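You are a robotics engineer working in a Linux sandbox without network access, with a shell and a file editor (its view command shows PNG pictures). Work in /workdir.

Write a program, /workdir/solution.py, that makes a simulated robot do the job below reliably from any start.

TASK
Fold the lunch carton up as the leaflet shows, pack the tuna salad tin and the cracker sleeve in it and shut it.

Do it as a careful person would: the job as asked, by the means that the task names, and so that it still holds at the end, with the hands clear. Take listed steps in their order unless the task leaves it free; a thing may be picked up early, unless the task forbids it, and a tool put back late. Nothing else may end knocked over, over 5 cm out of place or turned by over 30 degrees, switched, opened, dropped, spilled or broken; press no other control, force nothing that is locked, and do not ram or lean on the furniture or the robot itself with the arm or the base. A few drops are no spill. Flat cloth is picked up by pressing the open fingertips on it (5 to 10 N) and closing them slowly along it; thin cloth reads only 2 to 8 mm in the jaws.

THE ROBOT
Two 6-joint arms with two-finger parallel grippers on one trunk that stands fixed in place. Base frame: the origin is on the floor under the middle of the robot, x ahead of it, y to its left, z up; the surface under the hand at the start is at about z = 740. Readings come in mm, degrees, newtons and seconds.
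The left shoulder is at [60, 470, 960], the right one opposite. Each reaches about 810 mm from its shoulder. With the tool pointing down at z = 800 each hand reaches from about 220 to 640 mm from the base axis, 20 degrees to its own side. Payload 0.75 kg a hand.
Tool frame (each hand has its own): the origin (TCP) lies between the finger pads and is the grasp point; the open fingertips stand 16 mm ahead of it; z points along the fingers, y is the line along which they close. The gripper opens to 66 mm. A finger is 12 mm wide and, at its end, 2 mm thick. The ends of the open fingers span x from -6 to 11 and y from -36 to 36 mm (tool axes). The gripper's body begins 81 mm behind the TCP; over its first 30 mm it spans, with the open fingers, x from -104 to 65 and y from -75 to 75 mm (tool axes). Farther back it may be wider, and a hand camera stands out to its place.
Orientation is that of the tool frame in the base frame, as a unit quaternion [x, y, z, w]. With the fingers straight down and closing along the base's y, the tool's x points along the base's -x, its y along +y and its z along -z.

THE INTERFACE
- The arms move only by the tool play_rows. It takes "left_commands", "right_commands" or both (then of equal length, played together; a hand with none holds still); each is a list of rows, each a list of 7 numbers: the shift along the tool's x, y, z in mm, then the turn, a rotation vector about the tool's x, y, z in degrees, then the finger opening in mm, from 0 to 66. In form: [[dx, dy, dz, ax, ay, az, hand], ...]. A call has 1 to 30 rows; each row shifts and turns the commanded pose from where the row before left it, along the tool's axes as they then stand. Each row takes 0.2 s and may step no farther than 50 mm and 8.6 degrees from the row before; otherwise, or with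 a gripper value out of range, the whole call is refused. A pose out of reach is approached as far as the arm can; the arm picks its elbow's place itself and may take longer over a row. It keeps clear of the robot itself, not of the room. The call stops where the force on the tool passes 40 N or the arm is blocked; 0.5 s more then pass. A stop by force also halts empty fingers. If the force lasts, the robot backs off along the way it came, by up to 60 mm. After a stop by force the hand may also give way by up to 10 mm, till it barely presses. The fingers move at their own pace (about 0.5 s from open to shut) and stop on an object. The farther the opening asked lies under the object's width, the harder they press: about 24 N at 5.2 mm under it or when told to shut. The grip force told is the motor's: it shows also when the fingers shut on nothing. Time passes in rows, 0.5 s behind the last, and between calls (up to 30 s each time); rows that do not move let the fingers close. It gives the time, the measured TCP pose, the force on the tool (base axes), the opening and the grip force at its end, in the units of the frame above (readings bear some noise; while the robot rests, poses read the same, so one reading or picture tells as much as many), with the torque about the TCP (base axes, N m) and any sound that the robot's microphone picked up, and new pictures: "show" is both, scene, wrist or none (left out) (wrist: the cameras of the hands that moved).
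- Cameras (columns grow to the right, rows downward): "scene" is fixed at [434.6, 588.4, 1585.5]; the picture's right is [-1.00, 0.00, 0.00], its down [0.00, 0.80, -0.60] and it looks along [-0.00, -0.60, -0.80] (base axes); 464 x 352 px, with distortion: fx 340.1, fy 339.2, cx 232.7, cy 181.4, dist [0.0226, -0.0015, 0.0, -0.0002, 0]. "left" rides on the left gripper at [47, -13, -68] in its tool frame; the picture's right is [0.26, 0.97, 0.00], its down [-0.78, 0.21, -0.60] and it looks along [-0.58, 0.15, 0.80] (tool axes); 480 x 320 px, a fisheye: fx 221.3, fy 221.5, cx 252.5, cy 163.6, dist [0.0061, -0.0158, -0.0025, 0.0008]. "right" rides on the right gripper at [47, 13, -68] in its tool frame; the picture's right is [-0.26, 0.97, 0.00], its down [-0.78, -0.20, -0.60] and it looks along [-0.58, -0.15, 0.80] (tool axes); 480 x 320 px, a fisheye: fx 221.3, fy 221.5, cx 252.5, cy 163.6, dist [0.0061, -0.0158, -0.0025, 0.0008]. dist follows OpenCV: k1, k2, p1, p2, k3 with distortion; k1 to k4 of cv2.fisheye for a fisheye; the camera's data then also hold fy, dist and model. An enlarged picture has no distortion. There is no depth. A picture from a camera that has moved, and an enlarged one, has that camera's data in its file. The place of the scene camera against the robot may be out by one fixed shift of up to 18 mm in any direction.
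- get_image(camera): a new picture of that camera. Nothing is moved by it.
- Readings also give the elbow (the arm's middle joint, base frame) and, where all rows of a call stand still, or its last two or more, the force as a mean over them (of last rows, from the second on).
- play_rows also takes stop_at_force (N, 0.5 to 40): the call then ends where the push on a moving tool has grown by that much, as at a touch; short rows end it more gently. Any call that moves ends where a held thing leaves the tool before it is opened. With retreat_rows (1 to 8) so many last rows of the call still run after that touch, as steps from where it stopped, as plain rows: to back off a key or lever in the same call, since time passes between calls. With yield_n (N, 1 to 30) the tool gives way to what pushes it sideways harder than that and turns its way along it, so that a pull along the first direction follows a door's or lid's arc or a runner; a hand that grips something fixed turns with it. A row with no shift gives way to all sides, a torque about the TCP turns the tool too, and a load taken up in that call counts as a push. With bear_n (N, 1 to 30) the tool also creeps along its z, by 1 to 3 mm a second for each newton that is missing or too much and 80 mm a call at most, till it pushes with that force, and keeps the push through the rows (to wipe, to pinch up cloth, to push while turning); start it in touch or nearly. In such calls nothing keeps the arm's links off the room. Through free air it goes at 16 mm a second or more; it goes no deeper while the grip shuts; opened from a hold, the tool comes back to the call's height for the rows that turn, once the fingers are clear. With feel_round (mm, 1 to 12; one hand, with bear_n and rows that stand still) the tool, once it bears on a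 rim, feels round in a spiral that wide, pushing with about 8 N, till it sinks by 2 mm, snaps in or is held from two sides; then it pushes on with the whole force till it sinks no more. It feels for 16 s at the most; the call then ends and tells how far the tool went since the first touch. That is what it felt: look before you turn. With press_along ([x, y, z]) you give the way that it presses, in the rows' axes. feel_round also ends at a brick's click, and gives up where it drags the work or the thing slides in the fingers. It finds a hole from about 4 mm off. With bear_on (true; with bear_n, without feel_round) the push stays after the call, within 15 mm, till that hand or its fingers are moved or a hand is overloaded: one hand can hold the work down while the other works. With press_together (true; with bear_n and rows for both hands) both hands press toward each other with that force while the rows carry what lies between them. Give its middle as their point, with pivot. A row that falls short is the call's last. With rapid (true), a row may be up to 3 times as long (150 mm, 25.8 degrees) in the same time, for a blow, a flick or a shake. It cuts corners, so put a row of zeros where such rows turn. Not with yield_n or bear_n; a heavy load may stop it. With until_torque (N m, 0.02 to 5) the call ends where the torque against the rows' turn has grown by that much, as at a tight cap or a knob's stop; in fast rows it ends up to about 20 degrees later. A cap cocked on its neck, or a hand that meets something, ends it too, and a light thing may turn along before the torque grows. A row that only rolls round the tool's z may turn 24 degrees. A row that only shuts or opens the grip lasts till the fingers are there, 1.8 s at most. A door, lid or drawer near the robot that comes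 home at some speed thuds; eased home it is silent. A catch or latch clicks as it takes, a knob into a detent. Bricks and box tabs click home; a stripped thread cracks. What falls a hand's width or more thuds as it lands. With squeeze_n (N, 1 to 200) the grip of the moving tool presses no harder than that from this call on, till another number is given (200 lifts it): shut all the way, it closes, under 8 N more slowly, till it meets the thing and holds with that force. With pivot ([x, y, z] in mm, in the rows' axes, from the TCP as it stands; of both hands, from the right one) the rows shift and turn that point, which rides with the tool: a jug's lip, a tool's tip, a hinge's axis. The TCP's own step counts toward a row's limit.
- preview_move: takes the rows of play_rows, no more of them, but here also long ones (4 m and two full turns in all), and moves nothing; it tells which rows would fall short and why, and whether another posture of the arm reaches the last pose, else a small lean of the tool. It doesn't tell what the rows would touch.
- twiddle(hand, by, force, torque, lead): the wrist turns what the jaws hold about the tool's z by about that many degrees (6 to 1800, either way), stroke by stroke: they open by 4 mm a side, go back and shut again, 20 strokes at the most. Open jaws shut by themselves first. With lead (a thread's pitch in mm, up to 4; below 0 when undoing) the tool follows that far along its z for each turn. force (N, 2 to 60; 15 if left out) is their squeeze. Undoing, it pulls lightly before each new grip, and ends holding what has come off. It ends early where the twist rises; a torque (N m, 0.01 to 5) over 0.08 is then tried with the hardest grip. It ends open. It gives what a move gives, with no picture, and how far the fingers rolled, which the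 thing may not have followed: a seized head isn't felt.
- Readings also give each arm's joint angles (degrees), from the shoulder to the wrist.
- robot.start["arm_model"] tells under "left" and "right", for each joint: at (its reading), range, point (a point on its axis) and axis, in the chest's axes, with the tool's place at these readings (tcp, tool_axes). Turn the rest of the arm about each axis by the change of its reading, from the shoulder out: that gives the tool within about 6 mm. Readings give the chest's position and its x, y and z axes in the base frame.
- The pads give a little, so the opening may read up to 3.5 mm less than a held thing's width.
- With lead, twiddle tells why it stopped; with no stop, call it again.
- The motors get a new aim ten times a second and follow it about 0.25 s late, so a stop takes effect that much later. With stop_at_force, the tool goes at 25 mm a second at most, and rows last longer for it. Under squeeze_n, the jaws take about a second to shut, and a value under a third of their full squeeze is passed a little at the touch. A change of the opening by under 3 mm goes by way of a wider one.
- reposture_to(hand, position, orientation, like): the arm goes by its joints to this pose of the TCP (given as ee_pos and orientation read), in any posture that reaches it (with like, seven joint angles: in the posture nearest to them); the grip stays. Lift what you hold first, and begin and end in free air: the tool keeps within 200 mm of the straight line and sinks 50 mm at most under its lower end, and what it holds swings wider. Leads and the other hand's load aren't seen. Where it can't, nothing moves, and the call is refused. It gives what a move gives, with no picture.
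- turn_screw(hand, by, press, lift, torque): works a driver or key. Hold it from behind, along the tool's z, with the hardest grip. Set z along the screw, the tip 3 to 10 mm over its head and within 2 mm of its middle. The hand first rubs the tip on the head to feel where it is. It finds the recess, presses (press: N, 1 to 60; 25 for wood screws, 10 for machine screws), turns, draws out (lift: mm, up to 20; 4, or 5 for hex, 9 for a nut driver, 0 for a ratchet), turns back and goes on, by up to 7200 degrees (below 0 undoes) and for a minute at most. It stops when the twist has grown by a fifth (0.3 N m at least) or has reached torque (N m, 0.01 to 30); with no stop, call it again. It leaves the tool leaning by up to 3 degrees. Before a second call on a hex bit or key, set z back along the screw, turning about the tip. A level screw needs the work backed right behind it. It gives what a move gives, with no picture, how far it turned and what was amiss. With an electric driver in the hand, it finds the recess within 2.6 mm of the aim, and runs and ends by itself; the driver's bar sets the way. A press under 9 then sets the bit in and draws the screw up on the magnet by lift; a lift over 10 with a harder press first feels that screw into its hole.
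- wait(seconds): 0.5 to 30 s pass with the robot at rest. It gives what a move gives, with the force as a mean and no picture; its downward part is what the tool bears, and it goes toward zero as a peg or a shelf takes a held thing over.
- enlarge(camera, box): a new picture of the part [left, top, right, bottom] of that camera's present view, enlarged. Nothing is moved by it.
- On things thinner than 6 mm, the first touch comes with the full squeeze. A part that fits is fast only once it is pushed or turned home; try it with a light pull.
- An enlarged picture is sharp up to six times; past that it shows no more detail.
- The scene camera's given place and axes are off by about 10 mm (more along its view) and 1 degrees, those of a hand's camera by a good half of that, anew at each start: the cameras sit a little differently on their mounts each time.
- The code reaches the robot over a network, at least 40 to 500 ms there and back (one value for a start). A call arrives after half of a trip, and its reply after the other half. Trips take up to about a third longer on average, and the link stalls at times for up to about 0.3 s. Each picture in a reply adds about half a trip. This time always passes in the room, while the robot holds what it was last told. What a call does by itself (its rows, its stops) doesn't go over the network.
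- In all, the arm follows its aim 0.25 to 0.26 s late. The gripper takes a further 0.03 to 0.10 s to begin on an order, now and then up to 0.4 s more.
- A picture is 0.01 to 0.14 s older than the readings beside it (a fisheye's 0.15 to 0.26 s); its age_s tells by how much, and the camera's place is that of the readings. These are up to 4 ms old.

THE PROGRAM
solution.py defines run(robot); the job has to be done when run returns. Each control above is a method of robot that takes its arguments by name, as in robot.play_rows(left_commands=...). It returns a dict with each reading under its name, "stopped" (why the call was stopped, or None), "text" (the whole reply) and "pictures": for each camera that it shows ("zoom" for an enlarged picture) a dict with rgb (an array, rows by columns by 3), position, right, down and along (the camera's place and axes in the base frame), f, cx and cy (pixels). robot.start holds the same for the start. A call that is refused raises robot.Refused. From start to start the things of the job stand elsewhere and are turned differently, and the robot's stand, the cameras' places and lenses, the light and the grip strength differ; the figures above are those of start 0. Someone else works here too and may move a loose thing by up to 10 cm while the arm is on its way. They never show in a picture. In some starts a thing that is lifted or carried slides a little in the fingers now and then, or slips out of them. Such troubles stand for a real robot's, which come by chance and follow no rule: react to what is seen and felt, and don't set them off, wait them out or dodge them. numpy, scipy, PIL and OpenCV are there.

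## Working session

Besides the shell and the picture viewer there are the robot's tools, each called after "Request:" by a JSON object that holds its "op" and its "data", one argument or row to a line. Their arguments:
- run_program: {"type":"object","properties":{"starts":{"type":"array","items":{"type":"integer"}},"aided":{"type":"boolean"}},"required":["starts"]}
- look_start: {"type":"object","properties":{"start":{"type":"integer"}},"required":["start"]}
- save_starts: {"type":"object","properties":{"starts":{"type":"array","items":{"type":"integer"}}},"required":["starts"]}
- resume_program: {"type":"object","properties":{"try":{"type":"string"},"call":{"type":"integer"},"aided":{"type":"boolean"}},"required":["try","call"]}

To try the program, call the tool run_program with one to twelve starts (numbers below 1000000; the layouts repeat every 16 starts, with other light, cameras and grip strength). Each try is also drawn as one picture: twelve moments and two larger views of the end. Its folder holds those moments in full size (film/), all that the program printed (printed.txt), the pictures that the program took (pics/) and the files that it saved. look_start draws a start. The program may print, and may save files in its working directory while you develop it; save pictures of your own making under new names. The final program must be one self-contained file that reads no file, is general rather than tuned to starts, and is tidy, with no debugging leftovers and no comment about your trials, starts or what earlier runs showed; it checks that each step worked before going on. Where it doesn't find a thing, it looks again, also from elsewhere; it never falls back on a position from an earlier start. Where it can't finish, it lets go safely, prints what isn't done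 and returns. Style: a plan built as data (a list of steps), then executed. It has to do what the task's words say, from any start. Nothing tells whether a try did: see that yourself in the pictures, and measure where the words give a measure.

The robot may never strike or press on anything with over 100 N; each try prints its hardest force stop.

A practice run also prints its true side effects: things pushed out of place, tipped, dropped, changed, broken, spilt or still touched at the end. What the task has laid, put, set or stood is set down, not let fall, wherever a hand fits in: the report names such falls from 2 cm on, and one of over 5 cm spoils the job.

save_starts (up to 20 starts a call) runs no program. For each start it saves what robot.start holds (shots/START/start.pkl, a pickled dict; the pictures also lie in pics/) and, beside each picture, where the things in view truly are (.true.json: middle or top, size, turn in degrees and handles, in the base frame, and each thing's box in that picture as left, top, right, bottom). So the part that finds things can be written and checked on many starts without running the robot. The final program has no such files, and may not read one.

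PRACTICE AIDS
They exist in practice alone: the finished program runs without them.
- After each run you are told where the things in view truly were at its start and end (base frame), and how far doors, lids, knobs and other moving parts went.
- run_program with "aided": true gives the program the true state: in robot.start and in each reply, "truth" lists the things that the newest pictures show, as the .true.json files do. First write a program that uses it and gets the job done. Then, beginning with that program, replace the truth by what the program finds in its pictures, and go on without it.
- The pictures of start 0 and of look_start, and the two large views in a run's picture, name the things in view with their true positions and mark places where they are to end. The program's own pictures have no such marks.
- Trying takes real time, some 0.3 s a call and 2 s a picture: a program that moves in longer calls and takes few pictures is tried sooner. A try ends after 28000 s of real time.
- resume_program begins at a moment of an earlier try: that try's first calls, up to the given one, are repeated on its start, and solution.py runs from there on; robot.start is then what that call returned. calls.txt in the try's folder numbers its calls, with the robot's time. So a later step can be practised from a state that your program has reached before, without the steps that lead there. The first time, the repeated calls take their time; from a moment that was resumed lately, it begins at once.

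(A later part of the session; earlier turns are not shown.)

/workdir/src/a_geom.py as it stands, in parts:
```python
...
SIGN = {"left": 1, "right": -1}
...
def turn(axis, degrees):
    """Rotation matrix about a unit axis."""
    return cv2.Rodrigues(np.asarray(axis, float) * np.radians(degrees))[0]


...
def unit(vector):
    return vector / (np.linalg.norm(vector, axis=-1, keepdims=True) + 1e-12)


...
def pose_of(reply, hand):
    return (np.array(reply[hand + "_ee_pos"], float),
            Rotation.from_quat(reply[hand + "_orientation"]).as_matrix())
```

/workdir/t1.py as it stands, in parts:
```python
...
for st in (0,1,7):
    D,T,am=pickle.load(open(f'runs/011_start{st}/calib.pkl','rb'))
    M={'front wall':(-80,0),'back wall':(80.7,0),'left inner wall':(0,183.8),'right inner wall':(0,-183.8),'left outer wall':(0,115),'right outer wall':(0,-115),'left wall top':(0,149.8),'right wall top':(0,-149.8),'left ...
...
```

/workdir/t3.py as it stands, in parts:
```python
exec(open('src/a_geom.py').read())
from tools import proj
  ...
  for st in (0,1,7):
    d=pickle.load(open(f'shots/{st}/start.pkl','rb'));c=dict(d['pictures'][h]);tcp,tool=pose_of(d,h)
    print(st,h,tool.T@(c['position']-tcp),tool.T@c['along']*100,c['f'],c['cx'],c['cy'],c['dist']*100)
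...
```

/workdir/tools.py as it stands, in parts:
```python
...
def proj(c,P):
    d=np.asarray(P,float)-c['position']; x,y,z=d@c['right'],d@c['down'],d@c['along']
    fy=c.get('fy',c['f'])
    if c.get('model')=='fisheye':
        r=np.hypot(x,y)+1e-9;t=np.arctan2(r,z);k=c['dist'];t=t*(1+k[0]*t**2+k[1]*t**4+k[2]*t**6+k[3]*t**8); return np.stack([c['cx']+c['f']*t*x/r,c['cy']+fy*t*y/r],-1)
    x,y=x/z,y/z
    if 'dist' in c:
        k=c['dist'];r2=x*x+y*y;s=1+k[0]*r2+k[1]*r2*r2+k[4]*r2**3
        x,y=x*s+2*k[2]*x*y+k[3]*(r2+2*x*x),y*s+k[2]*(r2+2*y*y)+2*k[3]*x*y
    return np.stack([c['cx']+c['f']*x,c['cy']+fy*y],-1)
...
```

```bash
cd /workdir; cat > src/b_carton.py <<'E'


# ------------------------------------------------------------ carton model
# Carton frame: u toward the lid, v to the left, z up from the table, origin under the floor's middle.

HALF_CARD = 1.45
WALL_U, SIDE_V, EAR_V, WING_V, WALL_HEIGHT = 48.9, 83.3, 80.0, 72.0, 63.5


def carton_panels():
    """For each panel: parent, a point of its crease, the crease's axis and its flat outline."""
    def both_sides(half):
        return half + [(u, -v) for u, v in reversed(half)]

    panels = {
        "floor": (None, (0, 0), Y, both_sides([(-48.9, 83.3), (48.9, 83.3)])),
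        "front": ("floor", (-48.9, 0), Y, both_sides(
            [(-101, 3), (-105.5, 9), (-111.1, 10.5), (-111.1, 80), (-48.9, 80)])),
        "back": ("floor", (48.9, 0), -Y, both_sides([(48.9, 80), (112.4, 80)])),
        "lid": ("back", (112.4, 0), -Y, both_sides([(112.4, 72), (206.4, 72)])),
        "tuck": ("lid", (206.4, 0), -Y, both_sides(
            [(206.4, 67.5), (241, 67.4), (249.2, 65.7), (256.1, 61.1), (261, 54.3), (263.1, 46)])),
    }
    ear = [(52.3, 80), (52.5, 120), (56, 124.1), (94, 124.1), (108.4, 99), (109.8, 80)]
    for side, s in SIGN.items():
        flaps = {
            "front ear": ("front", 80, [(-u, v) for u, v in ear]),
            "back ear": ("back", 80, ear),
            "outer": ("floor", 83.3, [(-48.9, 83.3), (-49.6, 88), (-50.2, 146.4),
                                      (50.2, 146.4), (49.6, 88), (48.9, 83.3)]),
            "top": (side + " outer", 146.4, [(-46, 146.4), (-46, 153.1), (46, 153.1), (46, 146.4)]),
            "inner": (side + " top", 153.1, [(-46, 153.1), (-43.5, 212.3), (-11, 212.3), (-9, 215),
                                             (9, 215), (11, 212.3), (43.5, 212.3), (46, 153.1)]),
            "wing": ("lid", 72, [(115, 72), (117, 84), (123.7, 97), (137, 112.1),
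                                 (154.5, 125.2), (181, 125.2), (200, 72)]),
        }
        for name, (parent, crease, outline) in flaps.items():
            panels[side + " " + name] = (parent, (0, s * crease), s * X, [(u, s * v) for u, v in outline])
    return panels


PANELS = carton_panels()
NAMES = list(PANELS)
PARENT = [NAMES.index(p[0]) if p[0] else -1 for p in PANELS.values()]
CREASE_POINT = np.array([[*p[1], HALF_CARD] for p in PANELS.values()])
CREASE_AXIS = np.array([p[2] for p in PANELS.values()])


def blank_cells(flat):
    """Row and column of flat points in the half-millimetre map of the blank."""
    cell = np.clip(np.rint((np.asarray(flat)[..., :2] + [150, 250]) * 2), 0, 999).astype(np.int32)
    return cell[..., 1], cell[..., 0]


def blank_map():
    """Map of the flat blank that holds each panel's number plus one."""
    labels = np.zeros((1000, 1000), np.uint8)
    for k, panel in enumerate(PANELS.values()):
        cv2.fillPoly(labels, [np.stack(blank_cells(panel[3])[::-1], 1)], k + 1)
    return labels


def carried_by():
    """Entry [k, j] tells whether folding crease j moves panel k."""
    table = np.eye(len(NAMES))
    for k, parent in enumerate(PARENT[1:], 1):
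        table[k] += table[parent]
    return table


BLANK = blank_map()
CARRIED = carried_by()


def edge_samples():
    """Points along the panels' outlines: panel, flat place, tangent, outward normal, neighbour."""
    lines = []
    for k, panel in enumerate(PANELS.values()):
        outline = np.array(panel[3], np.float32)
        if cv2.contourArea(outline, True) < 0:
            outline = outline[::-1]
        lines += [(k, a, b, False) for a, b in zip(outline, np.roll(outline, -1, 0))]
    for s in (1, -1):
        lines += [(0, s * np.array([10.5, 74.3]), s * np.array([-10.5, 74.3]), True),
                  (0, s * np.array([-10.5, 79.1]), s * np.array([10.5, 79.1]), True)]
    samples = []
    for k, a, b, slot in lines:
        length, along = np.linalg.norm(b - a), unit(b - a)
        out = np.array([along[1], -along[0]])
        for s in np.linspace(2.5, length - 2.5, int(length / 4)) if length > 7 else ():
            point = a + s * along
            beside = -1 if slot else int(BLANK[blank_cells(point + 1.1 * out)]) - 1
            samples.append((k, [*point, HALF_CARD], [*along, 0], [*out, 0], beside))
    return [np.array(column) for column in zip(*samples)]


EDGE_PANEL, EDGE_POINT, EDGE_ALONG, EDGE_OUT, EDGE_BESIDE = edge_samples()


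def panel_frames(angles, axes=np.eye(3), origin=np.zeros(3)):
    """Rotation and shift that take each panel from the flat blank to its folded place."""
    folds = Rotation.from_rotvec(CREASE_AXIS * np.radians(angles)[:, None]).as_matrix()
    rotations, shifts = [axes], [origin]
    for k, parent in enumerate(PARENT[1:], 1):
        rotations.append(rotations[parent] @ folds[k])
        shifts.append(shifts[parent] + (rotations[parent] - rotations[k]) @ CREASE_POINT[k])
    return np.array(rotations), np.array(shifts)


def hidden_by_card(points, owners, eye, rotations, shifts):
    """Whether a panel other than its owner lies between each point and the eye."""
    start = (points[None] - shifts[:, None]) @ rotations
    ray = unit(eye - points)[None] @ rotations
    far = (HALF_CARD - start[..., 2]) / np.where(abs(ray[..., 2]) < 1e-6, 1e-6, ray[..., 2])
    panel = np.arange(len(NAMES))[:, None]
    hit = BLANK[blank_cells(start + far[..., None] * ray)] == panel + 1
    return (hit & (far > 1.0) & (panel != owners[None])).any(0)
E
cat > t4.py <<'E'
# fit the finger's silhouette lines in the tool frame from all saved starts
exec(open('src/a_geom.py').read())
from tools import proj
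import pickle
from scipy.optimize import least_squares
from scipy.ndimage import map_coordinates,distance_transform_edt as edt
np.set_printoptions(precision=1,suppress=True,linewidth=200)
off={(0,'left'):[-5.7,-6.9,-7.5,0,-.4,.3],(0,'right'):[1.7,-5.7,2,.1,-.4,-.1],(1,'left'):[1.5,-1.6,-.5,.3,-.2,.2],(1,'right'):[.2,1.3,-5.9,.3,-.1,.1],(7,'left'):[-.3,1.2,1.9,.3,.3,.3],(7,'right'):[4.7,3.1,-9.6,-.7,0,-.1]}
V=[]
for (st,h),o in off.items():
    d=pickle.load(open(f'shots/{st}/start.pkl','rb'));c=dict(d['pictures'][h]);tcp,tool=pose_of(d,h)
    D=pickle.load(open(f'runs/011_start{st}/calib.pkl','rb'))[0]
    im=np.median([r[-1]['pictures'][h]['rgb'][...,0] for r in D if r[0]==h],0)
    m=cv2.resize(im,None,fx=4,fy=4,interpolation=cv2.INTER_CUBIC)<115
    sd=cv2.GaussianBlur((edt(~m)-edt(m))/4,(0,0),2)
    c['position']=tool.T@(c['position']-tcp)
    for k in('right','down','along'): c[k]=turn(o[3:],1)@tool.T@c[k]
    V.append((c,sd,np.array(o[:3])))
def pts(p):
    a=np.array([p[0],p[2],p[8]]);b=np.array([p[1],p[2],p[8]]);b2=np.array([p[1],p[2]+p[3],p[8]]);t=np.linspace(.1,.9,10)[:,None]
    P=np.r_[a+(b-a)*t,a+t*[p[4],p[5],-30],b2+t*[p[6],p[7],-30]];return np.r_[P,P*[1,-1,1]]
def res(x):
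    r=[]
    for i,(c,sd,o) in enumerate(V):
        e=x[9+3*i:12+3*i];q=(proj(dict(c,position=c['position']+o+e),pts(x))+.5)*4-.5
        r+=[map_coordinates(sd,q.T[::-1],order=1),e*.5]
    return np.concatenate(r)
s=least_squares(res,np.r_[-1.5,8,33.5,1.5,-13,2.5,6,13,16,np.zeros(18)],loss='soft_l1');print(s.x[:9].round(2).tolist(),s.x[9:].reshape(-1,3),s.fun.std())
E
python3 t4.py
```

```text
[-3.35, 6.67, 34.29, 2.14, -10.28, 2.75, 6.0, 13.41, 18.62] [[-0.6  0.1 -0.4]
 [ 0.5 -0.1  0.5]
 [ 0.3  0.1 -0.4]
 [-0.   0.6 -0.9]
 [ 0.2 -1.2 -0.3]
 [-0.5  0.3  2.1]] 0.3801946723860362
```

```bash
cd /workdir && ls && cat src/a_geom.py && cat src/b_carton.py
```

```text
cal_out.pkl
lastrun.sh
lib0.py
lib1.py
mont.py
pics
runs
shots
solution.py
src
start0
t1.py
t2.py
t3.py
t4.py
tools.py
v
vis0.py
import cv2
import numpy as np
from scipy.spatial.transform import Rotation

TABLE = 740.0
HANDS = ("left", "right")
SIGN = {"left": 1, "right": -1}
OTHER = {"left": "right", "right": "left"}
X, Y, Z = np.eye(3)


# ---------------------------------------------------------------- geometry

def turn(axis, degrees):
    """Rotation matrix about a unit axis."""
    return cv2.Rodrigues(np.asarray(axis, float) * np.radians(degrees))[0]


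def rotvec(matrix):
    """Rotation vector of a matrix, in degrees."""
    return Rotation.from_matrix(matrix).as_rotvec(degrees=True)


def unit(vector):
    return vector / (np.linalg.norm(vector, axis=-1, keepdims=True) + 1e-12)


def aim(azimuth, tilt, roll=0.0):
    """Tool axes with the fingers tilted from straight down toward an azimuth."""
    return turn(Z, azimuth) @ turn(Y, 180 - tilt) @ turn(Z, roll)


# -------------------------------------------------------------- kinematics

UPPER_ARM, FOREARM, HAND = np.array([59.55, 0.0, 300.0]), 300.0, 199.7
JOINT_RANGE = np.array([[-175, 175], [-104, 70], [2, 178], [-175, 175], [-105, 126], [-175, 175]])


def shoulder(hand):
    return np.array([60.0, 470.0 * SIGN[hand], 960.0])


def forward(hand, q):
    """TCP, tool axes, and a point and an axis for each joint."""
    base = turn(Z, q[0])
    elbow = shoulder(hand) + base @ turn(Y, q[1]) @ UPPER_ARM
    fore = base @ turn(Y, q[1] + q[2] - 90) @ turn(X, q[3])
    wrist = elbow + FOREARM * fore[:, 0]
    tool = fore @ turn(Y, q[4]) @ turn(X, q[5]) @ turn(Y, 90)
    points = np.array([shoulder(hand), shoulder(hand), elbow, wrist, wrist, wrist])
    axes = np.array([Z, base[:, 1], base[:, 1], fore[:, 0], fore[:, 1], tool[:, 2]])
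    return wrist + HAND * tool[:, 2], tool, points, axes


def inverse(hand, tcp, tool):
    """Joint angles (elbow up, wrist bent down), or None where the wrist is out of reach."""
    d = tcp - HAND * tool[:, 2] - shoulder(hand)
    upper, far = np.linalg.norm(UPPER_ARM), np.linalg.norm(d)
    if far > upper + FOREARM - 2:
        return None
    rise = np.arcsin(d[2] / far)
    at_shoulder = np.arccos((upper ** 2 + far ** 2 - FOREARM ** 2) / (2 * upper * far))
    at_wrist = np.arccos((FOREARM ** 2 + far ** 2 - upper ** 2) / (2 * FOREARM * far))
    swing = np.degrees(np.arctan2(d[1], d[0]))
    lift = np.degrees(np.arctan2(UPPER_ARM[2], UPPER_ARM[0]) - rise - at_shoulder)
    dip = np.degrees(at_wrist - rise)
    m = (turn(Z, swing) @ turn(Y, dip)).T @ tool @ turn(Y, -90)
    wrist = np.degrees([np.arctan2(m[1, 0], -m[2, 0]), np.arccos(np.clip(m[0, 0], -1, 1)),
                        np.arctan2(m[0, 1], m[0, 2])])
    return np.array([swing, lift, dip + 90 - lift, *wrist])


def joints_of(reply, hand):
    """The read joint angles, counted the same way round for both arms."""
    q = np.array(reply[hand + "_joint angles"], float)[[0, 1, 3, 4, 5, 6]]
    q[[0, 3, 5]] *= -SIGN[hand]
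    return q


def pose_of(reply, hand):
    return (np.array(reply[hand + "_ee_pos"], float),
            Rotation.from_quat(reply[hand + "_orientation"]).as_matrix())


# ------------------------------------------------------------ carton model
# Carton frame: u toward the lid, v to the left, z up from the table, origin under the floor's middle.

HALF_CARD = 1.45
WALL_U, SIDE_V, EAR_V, WING_V, WALL_HEIGHT = 48.9, 83.3, 80.0, 72.0, 63.5


def carton_panels():
    """For each panel: parent, a point of its crease, the crease's axis and its flat outline."""
    def both_sides(half):
        return half + [(u, -v) for u, v in reversed(half)]

    panels = {
        "floor": (None, (0, 0), Y, both_sides([(-48.9, 83.3), (48.9, 83.3)])),
        "front": ("floor", (-48.9, 0), Y, both_sides(
            [(-101, 3), (-105.5, 9), (-111.1, 10.5), (-111.1, 80), (-48.9, 80)])),
        "back": ("floor", (48.9, 0), -Y, both_sides([(48.9, 80), (112.4, 80)])),
        "lid": ("back", (112.4, 0), -Y, both_sides([(112.4, 72), (206.4, 72)])),
        "tuck": ("lid", (206.4, 0), -Y, both_sides(
            [(206.4, 67.5), (241, 67.4), (249.2, 65.7), (256.1, 61.1), (261, 54.3), (263.1, 46)])),
    }
    ear = [(52.3, 80), (52.5, 120), (56, 124.1), (94, 124.1), (108.4, 99), (109.8, 80)]
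    for side, s in SIGN.items():
        flaps = {
            "front ear": ("front", 80, [(-u, v) for u, v in ear]),
            "back ear": ("back", 80, ear),
            "outer": ("floor", 83.3, [(-48.9, 83.3), (-49.6, 88), (-50.2, 146.4),
                                      (50.2, 146.4), (49.6, 88), (48.9, 83.3)]),
            "top": (side + " outer", 146.4, [(-46, 146.4), (-46, 153.1), (46, 153.1), (46, 146.4)]),
            "inner": (side + " top", 153.1, [(-46, 153.1), (-43.5, 212.3), (-11, 212.3), (-9, 215),
                                             (9, 215), (11, 212.3), (43.5, 212.3), (46, 153.1)]),
            "wing": ("lid", 72, [(115, 72), (117, 84), (123.7, 97), (137, 112.1),
                                 (154.5, 125.2), (181, 125.2), (200, 72)]),
        }
        for name, (parent, crease, outline) in flaps.items():
            panels[side + " " + name] = (parent, (0, s * crease), s * X, [(u, s * v) for u, v in outline])
    return panels


PANELS = carton_panels()
NAMES = list(PANELS)
PARENT = [NAMES.index(p[0]) if p[0] else -1 for p in PANELS.values()]
CREASE_POINT = np.array([[*p[1], HALF_CARD] for p in PANELS.values()])
CREASE_AXIS = np.array([p[2] for p in PANELS.values()])


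def blank_cells(flat):
    """Row and column of flat points in the half-millimetre map of the blank."""
    cell = np.clip(np.rint((np.asarray(flat)[..., :2] + [150, 250]) * 2), 0, 999).astype(np.int32)
    return cell[..., 1], cell[..., 0]


def blank_map():
    """Map of the flat blank that holds each panel's number plus one."""
    labels = np.zeros((1000, 1000), np.uint8)
    for k, panel in enumerate(PANELS.values()):
        cv2.fillPoly(labels, [np.stack(blank_cells(panel[3])[::-1], 1)], k + 1)
    return labels


def carried_by():
    """Entry [k, j] tells whether folding crease j moves panel k."""
    table = np.eye(len(NAMES))
    for k, parent in enumerate(PARENT[1:], 1):
        table[k] += table[parent]
    return table


BLANK = blank_map()
CARRIED = carried_by()


def edge_samples():
    """Points along the panels' outlines: panel, flat place, tangent, outward normal, neighbour."""
    lines = []
    for k, panel in enumerate(PANELS.values()):
        outline = np.array(panel[3], np.float32)
        if cv2.contourArea(outline, True) < 0:
            outline = outline[::-1]
        lines += [(k, a, b, False) for a, b in zip(outline, np.roll(outline, -1, 0))]
    for s in (1, -1):
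        lines += [(0, s * np.array([10.5, 74.3]), s * np.array([-10.5, 74.3]), True),
                  (0, s * np.array([-10.5, 79.1]), s * np.array([10.5, 79.1]), True)]
    samples = []
    for k, a, b, slot in lines:
        length, along = np.linalg.norm(b - a), unit(b - a)
        out = np.array([along[1], -along[0]])
        for s in np.linspace(2.5, length - 2.5, int(length / 4)) if length > 7 else ():
            point = a + s * along
            beside = -1 if slot else int(BLANK[blank_cells(point + 1.1 * out)]) - 1
            samples.append((k, [*point, HALF_CARD], [*along, 0], [*out, 0], beside))
    return [np.array(column) for column in zip(*samples)]


EDGE_PANEL, EDGE_POINT, EDGE_ALONG, EDGE_OUT, EDGE_BESIDE = edge_samples()


def panel_frames(angles, axes=np.eye(3), origin=np.zeros(3)):
    """Rotation and shift that take each panel from the flat blank to its folded place."""
    folds = Rotation.from_rotvec(CREASE_AXIS * np.radians(angles)[:, None]).as_matrix()
    rotations, shifts = [axes], [origin]
    for k, parent in enumerate(PARENT[1:], 1):
        rotations.append(rotations[parent] @ folds[k])
        shifts.append(shifts[parent] + (rotations[parent] - rotations[k]) @ CREASE_POINT[k])
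    return np.array(rotations), np.array(shifts)


def hidden_by_card(points, owners, eye, rotations, shifts):
    """Whether a panel other than its owner lies between each point and the eye."""
    start = (points[None] - shifts[:, None]) @ rotations
    ray = unit(eye - points)[None] @ rotations
    far = (HALF_CARD - start[..., 2]) / np.where(abs(ray[..., 2]) < 1e-6, 1e-6, ray[..., 2])
    panel = np.arange(len(NAMES))[:, None]
    hit = BLANK[blank_cells(start + far[..., None] * ray)] == panel + 1
    return (hit & (far > 1.0) & (panel != owners[None])).any(0)
```

```bash
cd /workdir && cat tools.py lib1.py vis0.py t2.py t4.py
```

```text
import numpy as np,cv2,json
from scipy.spatial.transform import Rotation as Rot
def loadpic(p):
    c={k:(np.array(v,float) if isinstance(v,list) else v) for k,v in json.load(open(p+'.json')).items()}
    c['rgb']=cv2.imread(p+'.png')[...,::-1].copy(); return c
def proj(c,P):
    d=np.asarray(P,float)-c['position']; x,y,z=d@c['right'],d@c['down'],d@c['along']
    fy=c.get('fy',c['f'])
    if c.get('model')=='fisheye':
        r=np.hypot(x,y)+1e-9;t=np.arctan2(r,z);k=c['dist'];t=t*(1+k[0]*t**2+k[1]*t**4+k[2]*t**6+k[3]*t**8); return np.stack([c['cx']+c['f']*t*x/r,c['cy']+fy*t*y/r],-1)
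    x,y=x/z,y/z
    if 'dist' in c:
        k=c['dist'];r2=x*x+y*y;s=1+k[0]*r2+k[1]*r2*r2+k[4]*r2**3
        x,y=x*s+2*k[2]*x*y+k[3]*(r2+2*x*x),y*s+k[2]*(r2+2*y*y)+2*k[3]*x*y
    return np.stack([c['cx']+c['f']*x,c['cy']+fy*y],-1)
def rect(c,O,A,B,ar,br,s,grid=10):
    a=np.arange(ar[0],ar[1],1/s);b=np.arange(br[0],br[1],1/s)
    P=np.array(O)+a[None,:,None]*np.array(A)+b[:,None,None]*np.array(B)
    m=proj(c,P).astype(np.float32)
    im=cv2.remap(c['rgb'][...,::-1].copy(),m[...,0],m[...,1],cv2.INTER_CUBIC)
    if grid:
        ov=im.copy()
        for x in range(-1000,1000,grid):
            if ar[0]<=x<ar[1]: cv2.line(ov,(int((x-ar[0])*s),0),(int((x-ar[0])*s),5000),(255,0,0) if x%50==0 else (0,200,0),1)
            if br[0]<=x<br[1]: cv2.line(ov,(0,int((x-br[0])*s)),(5000,int((x-br[0])*s)),(255,0,0) if x%50==0 else (0,200,0),1)
        im=cv2.addWeighted(im,.65,ov,.35,0)
        for x in range(-1000,1000,50):
            if ar[0]<=x<ar[1]: cv2.putText(im,str(x),(int((x-ar[0])*s),12),0,.45,(0,0,255),1)
            if br[0]<=x<br[1]: cv2.putText(im,str(x),(0,int((x-br[0])*s)),0,.45,(0,0,255),1)
    return im
import numpy as np, cv2, pickle, time
from scipy.spatial.transform import Rotation as Rot, Slerp
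np.set_printoptions(precision=1,suppress=True,linewidth=200)
DOWN=Rot.from_quat([0,1,0,0])
def RZ(a): return Rot.from_euler('z',a,degrees=True)
def RY(a): return Rot.from_euler('y',a,degrees=True)
def RX(a): return Rot.from_euler('x',a,degrees=True)
def ori(az,tilt,roll=0): return RZ(az)*RY(-tilt)*DOWN*RZ(roll)
TIP=np.array([0,0,16.])
H=('left','right')
def proj(c,P):
    d=np.array(P,float)-c['position']; x,y,z=d@c['right'],d@c['down'],d@c['along']
    if c.get('model')=='fisheye':
        r=np.hypot(x,y);t=np.arctan2(r,z); return c['cx']+c['f']*t*x/r,c['cy']+c['f']*t*y/r
    return c['cx']+c['f']*x/z,c['cy']+c['f']*y/z
def short(n): return ''.join(w[0] for w in n.replace('lunch carton ','').split())
class Bot:
    def __init__(s,robot):
        s.r=robot; s.last=robot.start; s.p={};s.R={}
        for h in H: s.sync(h)
        s.g={h:min(66.,max(0.,s.last[h+'_finger_gap'])) for h in H}; s.T={}
        s.note(s.last)
        if 'scene' not in s.last.get('pictures',{}): s.note(robot.get_image(camera='scene'))
    def note(s,r):
        if 'scene' in r.get('pictures',{}): s.sc=r['pictures']['scene']
        for t in r.get('truth',[]): s.T[t['name']]=t
        if 'lunch carton' in s.T:
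            t=s.T['lunch carton'];s.c=np.array([*t['centre'][:2],740.]);s.yaw=t['yaw']+90
        return r
    def W(s,u,v,z): return s.c+RZ(s.yaw).apply([u,v,z])
    def O(s,az,tilt,roll=0): return ori(az+s.yaw,tilt,roll)
    def sync(s,h):
        s.p[h]=np.array(s.last[h+'_ee_pos'],float);s.R[h]=Rot.from_quat(s.last[h+'_orientation'])
    def meas(s,h,pt=TIP): return np.array(s.last[h+'_ee_pos'])+Rot.from_quat(s.last[h+'_orientation']).apply(pt)
    def go(s,step=30,pt=TIP,quiet=False,**kw):
        rows={}
        for h in H:
            if h not in kw: continue
            way=kw.pop(h);rows[h]=[]
            for w in way:
                p,R=np.array(w[0],float),w[1]
                if len(w)>2: s.g[h]=w[2]
                p0=s.p[h]+s.R[h].apply(pt)
                n=int(np.ceil(max(np.linalg.norm(p-p0)/step,np.degrees((s.R[h].inv()*R).magnitude())/8,1)))
                sl=Slerp([0,1],Rot.concatenate([s.R[h],R]))
                for i in range(1,n+1):
                    Q=sl(i/n);q=p0+(p-p0)*i/n-Q.apply(pt)
                    rows[h].append([float(x) for x in [*s.R[h].inv().apply(q-s.p[h]),*np.degrees((s.R[h].inv()*Q).as_rotvec()),s.g[h]]]);s.p[h],s.R[h]=q,Q
        n=max(map(len,rows.values()))
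        for h in rows: rows[h]+=[[0,0,0,0,0,0,float(s.g[h])]]*(n-len(rows[h]))
        for i in range(0,n,30):
            s.last=s.note(s.r.play_rows(**{h+'_commands':r[i:i+30] for h,r in rows.items()},**kw))
            extra=[l for l in s.last['text'].split('\n') if not l.startswith(('time','left_','right_','chest')) and 'joints allow' not in l and 'stops so' not in l and not l.startswith('stopped')]
            if extra: print('  TEXT',extra)
            if s.last['stopped']: break
        for h in rows:
            if not quiet: print(h[0],'t',s.last['time'],'at',RZ(-s.yaw).apply(s.meas(h,pt)-s.c),'err',s.meas(h,pt)-s.p[h]-s.R[h].apply(pt),'F',s.last[h+'_contact_force'],'g',s.last[h+'_finger_gap'],s.last['stopped'] or '')
            if s.last['stopped']: s.sync(h)
        return s.last
    def look(s,P=None,w=70,tag=''):
        x,y=proj(s.sc,s.W(30,0,30) if P is None else P)
        r=s.note(s.r.enlarge(camera='scene',box=[x-w,y-w*.76,x+w,y+w*.76]));s.say(r,tag)
    def cam(s,h,tag=''): s.say(s.note(s.r.get_image(camera=h)),tag)
    def say(s,r,tag):
        t=s.T['lunch carton']
        print('  LOOK',tag,t['centre'],t['yaw'],t['tilt'],' '.join(sorted(f"{short(t['name'])}={t['now']:.0f}" for t in r.get('truth',[]) if 'now' in t and abs(t['now'])>.6)))
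    def touch(s,h,u,v,R,pt=TIP,z=14,lim=4.0):
        s.go(**{h:[(s.W(u,v,z+12),R),(s.W(u,v,z),R)]},pt=pt,quiet=True)
        zs=[s.meas(h,pt)[2]]
        while z>-25:
            z-=2.5;s.go(**{h:[(s.W(u,v,z),R)]},pt=pt,quiet=True);zs.append(s.meas(h,pt)[2])
            if len(zs)>2 and zs[-3]-zs[-1]<2.2: break
        print('touch',np.array(zs)-740,z,s.last[h+'_contact_force'])
        return z+2.5
exec(open('src/a_geom.py').read())
HALF=1.45
def mirror(p): return p+[(u,-v) for u,v in p[::-1]]
def panels():
    P={'floor':(None,(0,0),Y,mirror([(-48.9,83.3),(48.9,83.3)])),
       'front':('floor',(-48.9,0),Y,mirror([(-100.5,0.01),(-102,5.3),(-105.7,9.1),(-111,10.5),(-111,80),(-48.9,80)])),
       'back':('floor',(48.9,0),-Y,mirror([(48.9,80),(112.4,80)])),
       'lid':('back',(112.4,0),-Y,mirror([(112.4,72),(206.4,72)])),
       'tuck':('lid',(206.4,0),-Y,mirror([(206.4,68),(241,68),(249.4,66.3),(256.6,61.6),(261.3,54.4),(263,46)]))}
    for n,s in SIGN.items():
        ear=[(52,80),(52,120),(56,124),(94,124),(108.5,99),(110,80)]
        for k,(par,v,o) in {'front ear':('front',80,[(-u,v) for u,v in ear]),'back ear':('back',80,ear),
          'outer':('floor',83.3,[(-48.9,83.3),(-50,88),(-50,146.4),(50,146.4),(50,88),(48.9,83.3)]),
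          'top':(n+' outer',146.4,[(-46,146.4),(-46,153.1),(46,153.1),(46,146.4)]),
          'inner':(n+' top',153.1,[(-46,153.1),(-44,212),(-11,212),(-9,215),(9,215),(11,212),(44,212),(46,153.1)]),
          'wing':('lid',72,[(115,72),(117,84),(124,97),(137,112),(154.5,125),(181,125),(200,72)])}.items():
            P[n+' '+k]=(par,(0,s*v),s*X,[(u,s*w) for u,w in o])
    return P
P=panels()
from tools import proj
lab=np.zeros((1000,900),np.uint8)
for i,(n,p) in enumerate(P.items()): cv2.fillPoly(lab,[np.round((np.array(p[3])+[150,250])*2).astype(np.int32)],i+1)
S=[];SEG=[]
def addseg(n,a,b,nn):
    L=np.linalg.norm(b-a);t=(b-a)/L
    if L<7: return
    for s in np.linspace(2.5,L-2.5,max(int(L/4),1)):
        q=a+t*s;o=np.round((q+nn*1.1+[150,250])*2).astype(int)
        if n=='slot' or lab[o[1],o[0]]==0: S.append([*q,*t,*nn,len(SEG)])
    SEG.append((n,a,b))
for n,p in P.items():
    o=np.array(p[3],float);sg=np.sign(cv2.contourArea(o.astype(np.float32),True))
    for a,b in zip(o,np.roll(o,-1,0)):
        t=unit(b-a);addseg(n,a,b,sg*np.array([t[1],-t[0]]))
for s in (1,-1):
    addseg('slot',np.array([-10.5,74.5*s]),np.array([10.5,74.5*s]),np.array([0,s]));addseg('slot',np.array([-10.5,79.5*s]),np.array([10.5,79.5*s]),np.array([0,-s]))
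S=np.array(S)
def pert(c,x,piv):
    R=turn(x[3:6],1);d=dict(c);d['position']=piv+R@(c['position']-piv)+x[:3]
    for k in('right','down','along'): d[k]=R@c[k]
    return d
def samp(im,xy):
    sh=xy.shape[:-1];m=xy.reshape(sh[0],-1,2).astype(np.float32)
    return cv2.remap(im,m[...,0],m[...,1],cv2.INTER_LINEAR).reshape(*sh,-1)
def fit(c,pos,yaw,piv,x=None):
    Rc=turn(Z,yaw);z0=np.zeros((len(S),1))
    Pw=np.c_[S[:,:2],z0+2*HALF]@Rc.T+[*pos,740];T=np.c_[S[:,2:4],z0]@Rc.T;N=np.c_[S[:,4:6],z0]@Rc.T
    rgb=c['rgb'].astype(np.float32);L=np.log(cv2.GaussianBlur(rgb,(0,0),.7)+12)
    dark=cv2.dilate(cv2.morphologyEx(((rgb[...,0]-rgb[...,2]<22)&(rgb[...,0]<110)).astype(np.uint8),cv2.MORPH_OPEN,np.ones((6,6))),np.ones((7,7)))
    ok=cv2.erode(np.pad(1-dark,1),np.ones((5,5)))[1:-1,1:-1].astype(np.float32)
    F=L[...,1]*3-L[...,0]*2
    gx=cv2.Sobel(F,cv2.CV_32F,1,0)/8*ok;gy=cv2.Sobel(F,cv2.CV_32F,0,1)/8*ok;G=np.dstack([gx,gy])
    def geo(x):
        cc=pert(c,x,piv);p=proj(cc,Pw);t=unit(proj(cc,Pw+T)-p);n=np.c_[t[:,1],-t[:,0]];k=((proj(cc,Pw+N)-p)*n).sum(1);n*=np.sign(k)[:,None];return p,t,n,abs(k)
    def refine(x,sigs):
        for sig in sigs:
            p,t,n,k=geo(x);r=np.arange(-3*sig-1,3*sig+1.1,.5 if sig<3 else 1)
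            g=sum(-(samp(G,p[:,None]+r[None,:,None]*n[:,None]+a*t[:,None])*n[:,None]).sum(-1) for a in(-1.5,0,1.5))/3
            g=np.maximum(g,0);lk=(g/.02)**(2 if sig>1.6 else 3)
            if sig>1.6: lk=lk/(1+lk/9)
            w=lk*np.exp(-r**2/2/sig**2);W=w.sum(1)*(r[1]-r[0]);d=(w*r).sum(1)/(w.sum(1)+1e-9);wt=W/(W+3)
            J=np.stack([((proj(pert(c,x+e*.05,piv),Pw)-p)*n).sum(1)/.05 for e in np.eye(6)],1)
            pr=np.diag(1/np.array([12,12,12,3,3,3.])**2)*sig**2*2
            dx=np.zeros(6)
            for _ in range(3):
                w2=wt/(1+((d-J@dx)/sig*2)**2)
                dx=np.linalg.solve(J.T@(J*w2[:,None])+pr,J.T@(w2*d)-pr@x)
            x=x+dx*(1.4 if sig>1.6 else 1)
        return x,w2.sum(),samp(ok,p[:,None]).sum(),(d-J@dx)/k,w2,J,k
    rng=np.random.default_rng(0);C=[]
    Gb=cv2.GaussianBlur(G/(np.linalg.norm(G,axis=-1,keepdims=True)+.03),(0,0),2.5)
    p,t,n,k=geo(np.zeros(6));J2=np.stack([(proj(pert(c,e*.05,piv),Pw)-p)/.05 for e in np.eye(6)],0)
    xs=rng.normal(size=(4000,6))*[8,8,8,2.5,2.5,2.5]*(1 if c.get('model')=='fisheye' else [1.5,1.5,1.5,.3,.3,.4])
    sc=-(samp(Gb,p[None,::3]+np.einsum('ab,bcd->acd',xs,J2[:,::3]))*n[None,::3]).sum((1,2))
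    best=max((refine(xs[i],[5,4,4,3,3,2,2,1.5]) for i in np.argsort(-sc)[:5]),key=lambda r:r[1])
    return refine(best[0],[3,2,2,1.5,1.5,1.2,1.2,1.2]),Pw
exec(open('vis0.py').read())
import pickle,sys
np.set_printoptions(precision=2,suppress=True,linewidth=200)
OUT=pickle.load(open('cal_out.pkl','rb'))
A=[d for st in OUT for d in OUT[st] if d['sc']>.5*d['nv'] and d['sc']>100]
print(len(A))
R=np.array([d['res'] for d in A]);W=np.array([d['w']*d['k']**2 for d in A])
o=[]
for i,(n,a,b) in enumerate(SEG):
    m=np.where(S[:,6]==i)[0]
    if len(m) and a[1]+b[1]>=0:
        j=[k for k,(n2,a2,b2) in enumerate(SEG) if np.allclose((a2+b2)*[1,-1],a+b) and n2==n.replace('left','right')][0]
        m=np.where((S[:,6]==i)|(S[:,6]==j))[0]
        pp=S[m,:2].copy()
        if i!=j: pp[:,1]=abs(pp[:,1])
        s=(pp-a)@(b-a)/((b-a)@(b-a));w=W[:,m].sum(0);r=(R[:,m]*W[:,m]).sum(0)/w
        M=np.c_[1-s,s];x=np.linalg.solve(M.T@(M*w[:,None])+np.array([[1,-1],[-1,1]])*3,M.T@(w*r))
        o.append(f'{n} {a.tolist()} {b.tolist()} {x.round(1)}')
if len(sys.argv)>1: print('\n'.join(o))
def torques(h,q):
    tcp,tool,pts,ax=forward(h,q)
    ms=[(0.8,(pts[1]*.3+pts[2]*.7),2),(0.7,(pts[2]+pts[3])/2,3),(0.6,pts[3]+tool[:,2]*75-tool[:,0]*12,6)]
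    return np.array([sum(np.cross(p-pts[j],[0,0,-9.81*m])@ax[j]/1000 for m,p,k in ms if j<k) for j in range(6)])
def design(d,mode):
    tcp,tool,pts,ax=forward(d['h'],d['q']);k=np.pi/180
    J=np.r_[np.cross(ax,tcp-pts).T*k,ax.T];tq=torques(d['h'],d['q'])
    C=np.block([[tool,np.cross(tool.T,tcp-d['cam']['position']).T*k],[np.zeros((3,3)),tool]])
    cols=[J,C];pr=[2]*6+[4]*3+[.6]*3
    if 's' in mode: cols.append((J*tq)[:,1:]);pr+=[1,1,5,5,10]
    if 'b' in mode: cols.append((J*np.tanh(tq/.02))[:,3:]);pr+=[1]*3
    if 'w' in mode: cols.append(np.eye(6));pr+=[5,5,5,1,1,1]
    if 'e' in mode:
        qc=inverse(d['h'],d['pc'],Rotation.from_quat(d['qc']).as_matrix())
        cols.append(J*np.sign(d['dq']));pr+=[.5]*6
    return np.hstack(cols),np.array(pr,float)
for mode in ('','s','sb','sw','se'):
  print(mode)
  for st in OUT:
    for h in HANDS:
        A=[d for d in OUT[st] if d['h']==h]
        for a,b in zip([A[0]]+A,A): b['dq']=b['q']-a['q']
        A=[d for d in A if d['sc']>.5*d['nv'] and d['sc']>100]
        M=np.array([design(d,mode)[0] for d in A]);pr=design(A[0],mode)[1];y=np.array([d['x'] for d in A])
        Wt=np.array([np.linalg.inv(np.linalg.inv(d['H'])*2+np.diag([.4,.4,.4,.15,.15,.15])**2) for d in A]);rw=np.ones(len(A))
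        for it in range(4):
            x=np.linalg.solve(np.einsum('n,nia,nij,njb->ab',rw,M,Wt,M)+np.diag(pr**-2),np.einsum('n,nia,nij,nj->a',rw,M,Wt,y));r=y-M@x
            rw=1/(1+np.einsum('ni,nij,nj->n',r,Wt,r)/30)
        print(st,h[0],len(A),np.median(abs(r),0)*1.48,x.round(1).tolist())
# fit the finger's silhouette lines in the tool frame from all saved starts
exec(open('src/a_geom.py').read())
from tools import proj
import pickle
from scipy.optimize import least_squares
from scipy.ndimage import map_coordinates,distance_transform_edt as edt
np.set_printoptions(precision=1,suppress=True,linewidth=200)
off={(0,'left'):[-5.7,-6.9,-7.5,0,-.4,.3],(0,'right'):[1.7,-5.7,2,.1,-.4,-.1],(1,'left'):[1.5,-1.6,-.5,.3,-.2,.2],(1,'right'):[.2,1.3,-5.9,.3,-.1,.1],(7,'left'):[-.3,1.2,1.9,.3,.3,.3],(7,'right'):[4.7,3.1,-9.6,-.7,0,-.1]}
V=[]
for (st,h),o in off.items():
    d=pickle.load(open(f'shots/{st}/start.pkl','rb'));c=dict(d['pictures'][h]);tcp,tool=pose_of(d,h)
    D=pickle.load(open(f'runs/011_start{st}/calib.pkl','rb'))[0]
    im=np.median([r[-1]['pictures'][h]['rgb'][...,0] for r in D if r[0]==h],0)
    m=cv2.resize(im,None,fx=4,fy=4,interpolation=cv2.INTER_CUBIC)<115
    sd=cv2.GaussianBlur((edt(~m)-edt(m))/4,(0,0),2)
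    c['position']=tool.T@(c['position']-tcp)
    for k in('right','down','along'): c[k]=turn(o[3:],1)@tool.T@c[k]
    V.append((c,sd,np.array(o[:3])))
def pts(p):
    a=np.array([p[0],p[2],p[8]]);b=np.array([p[1],p[2],p[8]]);b2=np.array([p[1],p[2]+p[3],p[8]]);t=np.linspace(.1,.9,10)[:,None]
    P=np.r_[a+(b-a)*t,a+t*[p[4],p[5],-30],b2+t*[p[6],p[7],-30]];return np.r_[P,P*[1,-1,1]]
def res(x):
    r=[]
    for i,(c,sd,o) in enumerate(V):
        e=x[9+3*i:12+3*i];q=(proj(dict(c,position=c['position']+o+e),pts(x))+.5)*4-.5
        r+=[map_coordinates(sd,q.T[::-1],order=1),e*.5]
    return np.concatenate(r)
s=least_squares(res,np.r_[-1.5,8,33.5,1.5,-13,2.5,6,13,16,np.zeros(18)],loss='soft_l1');print(s.x[:9].round(2).tolist(),s.x[9:].reshape(-1,3),s.fun.std())
```

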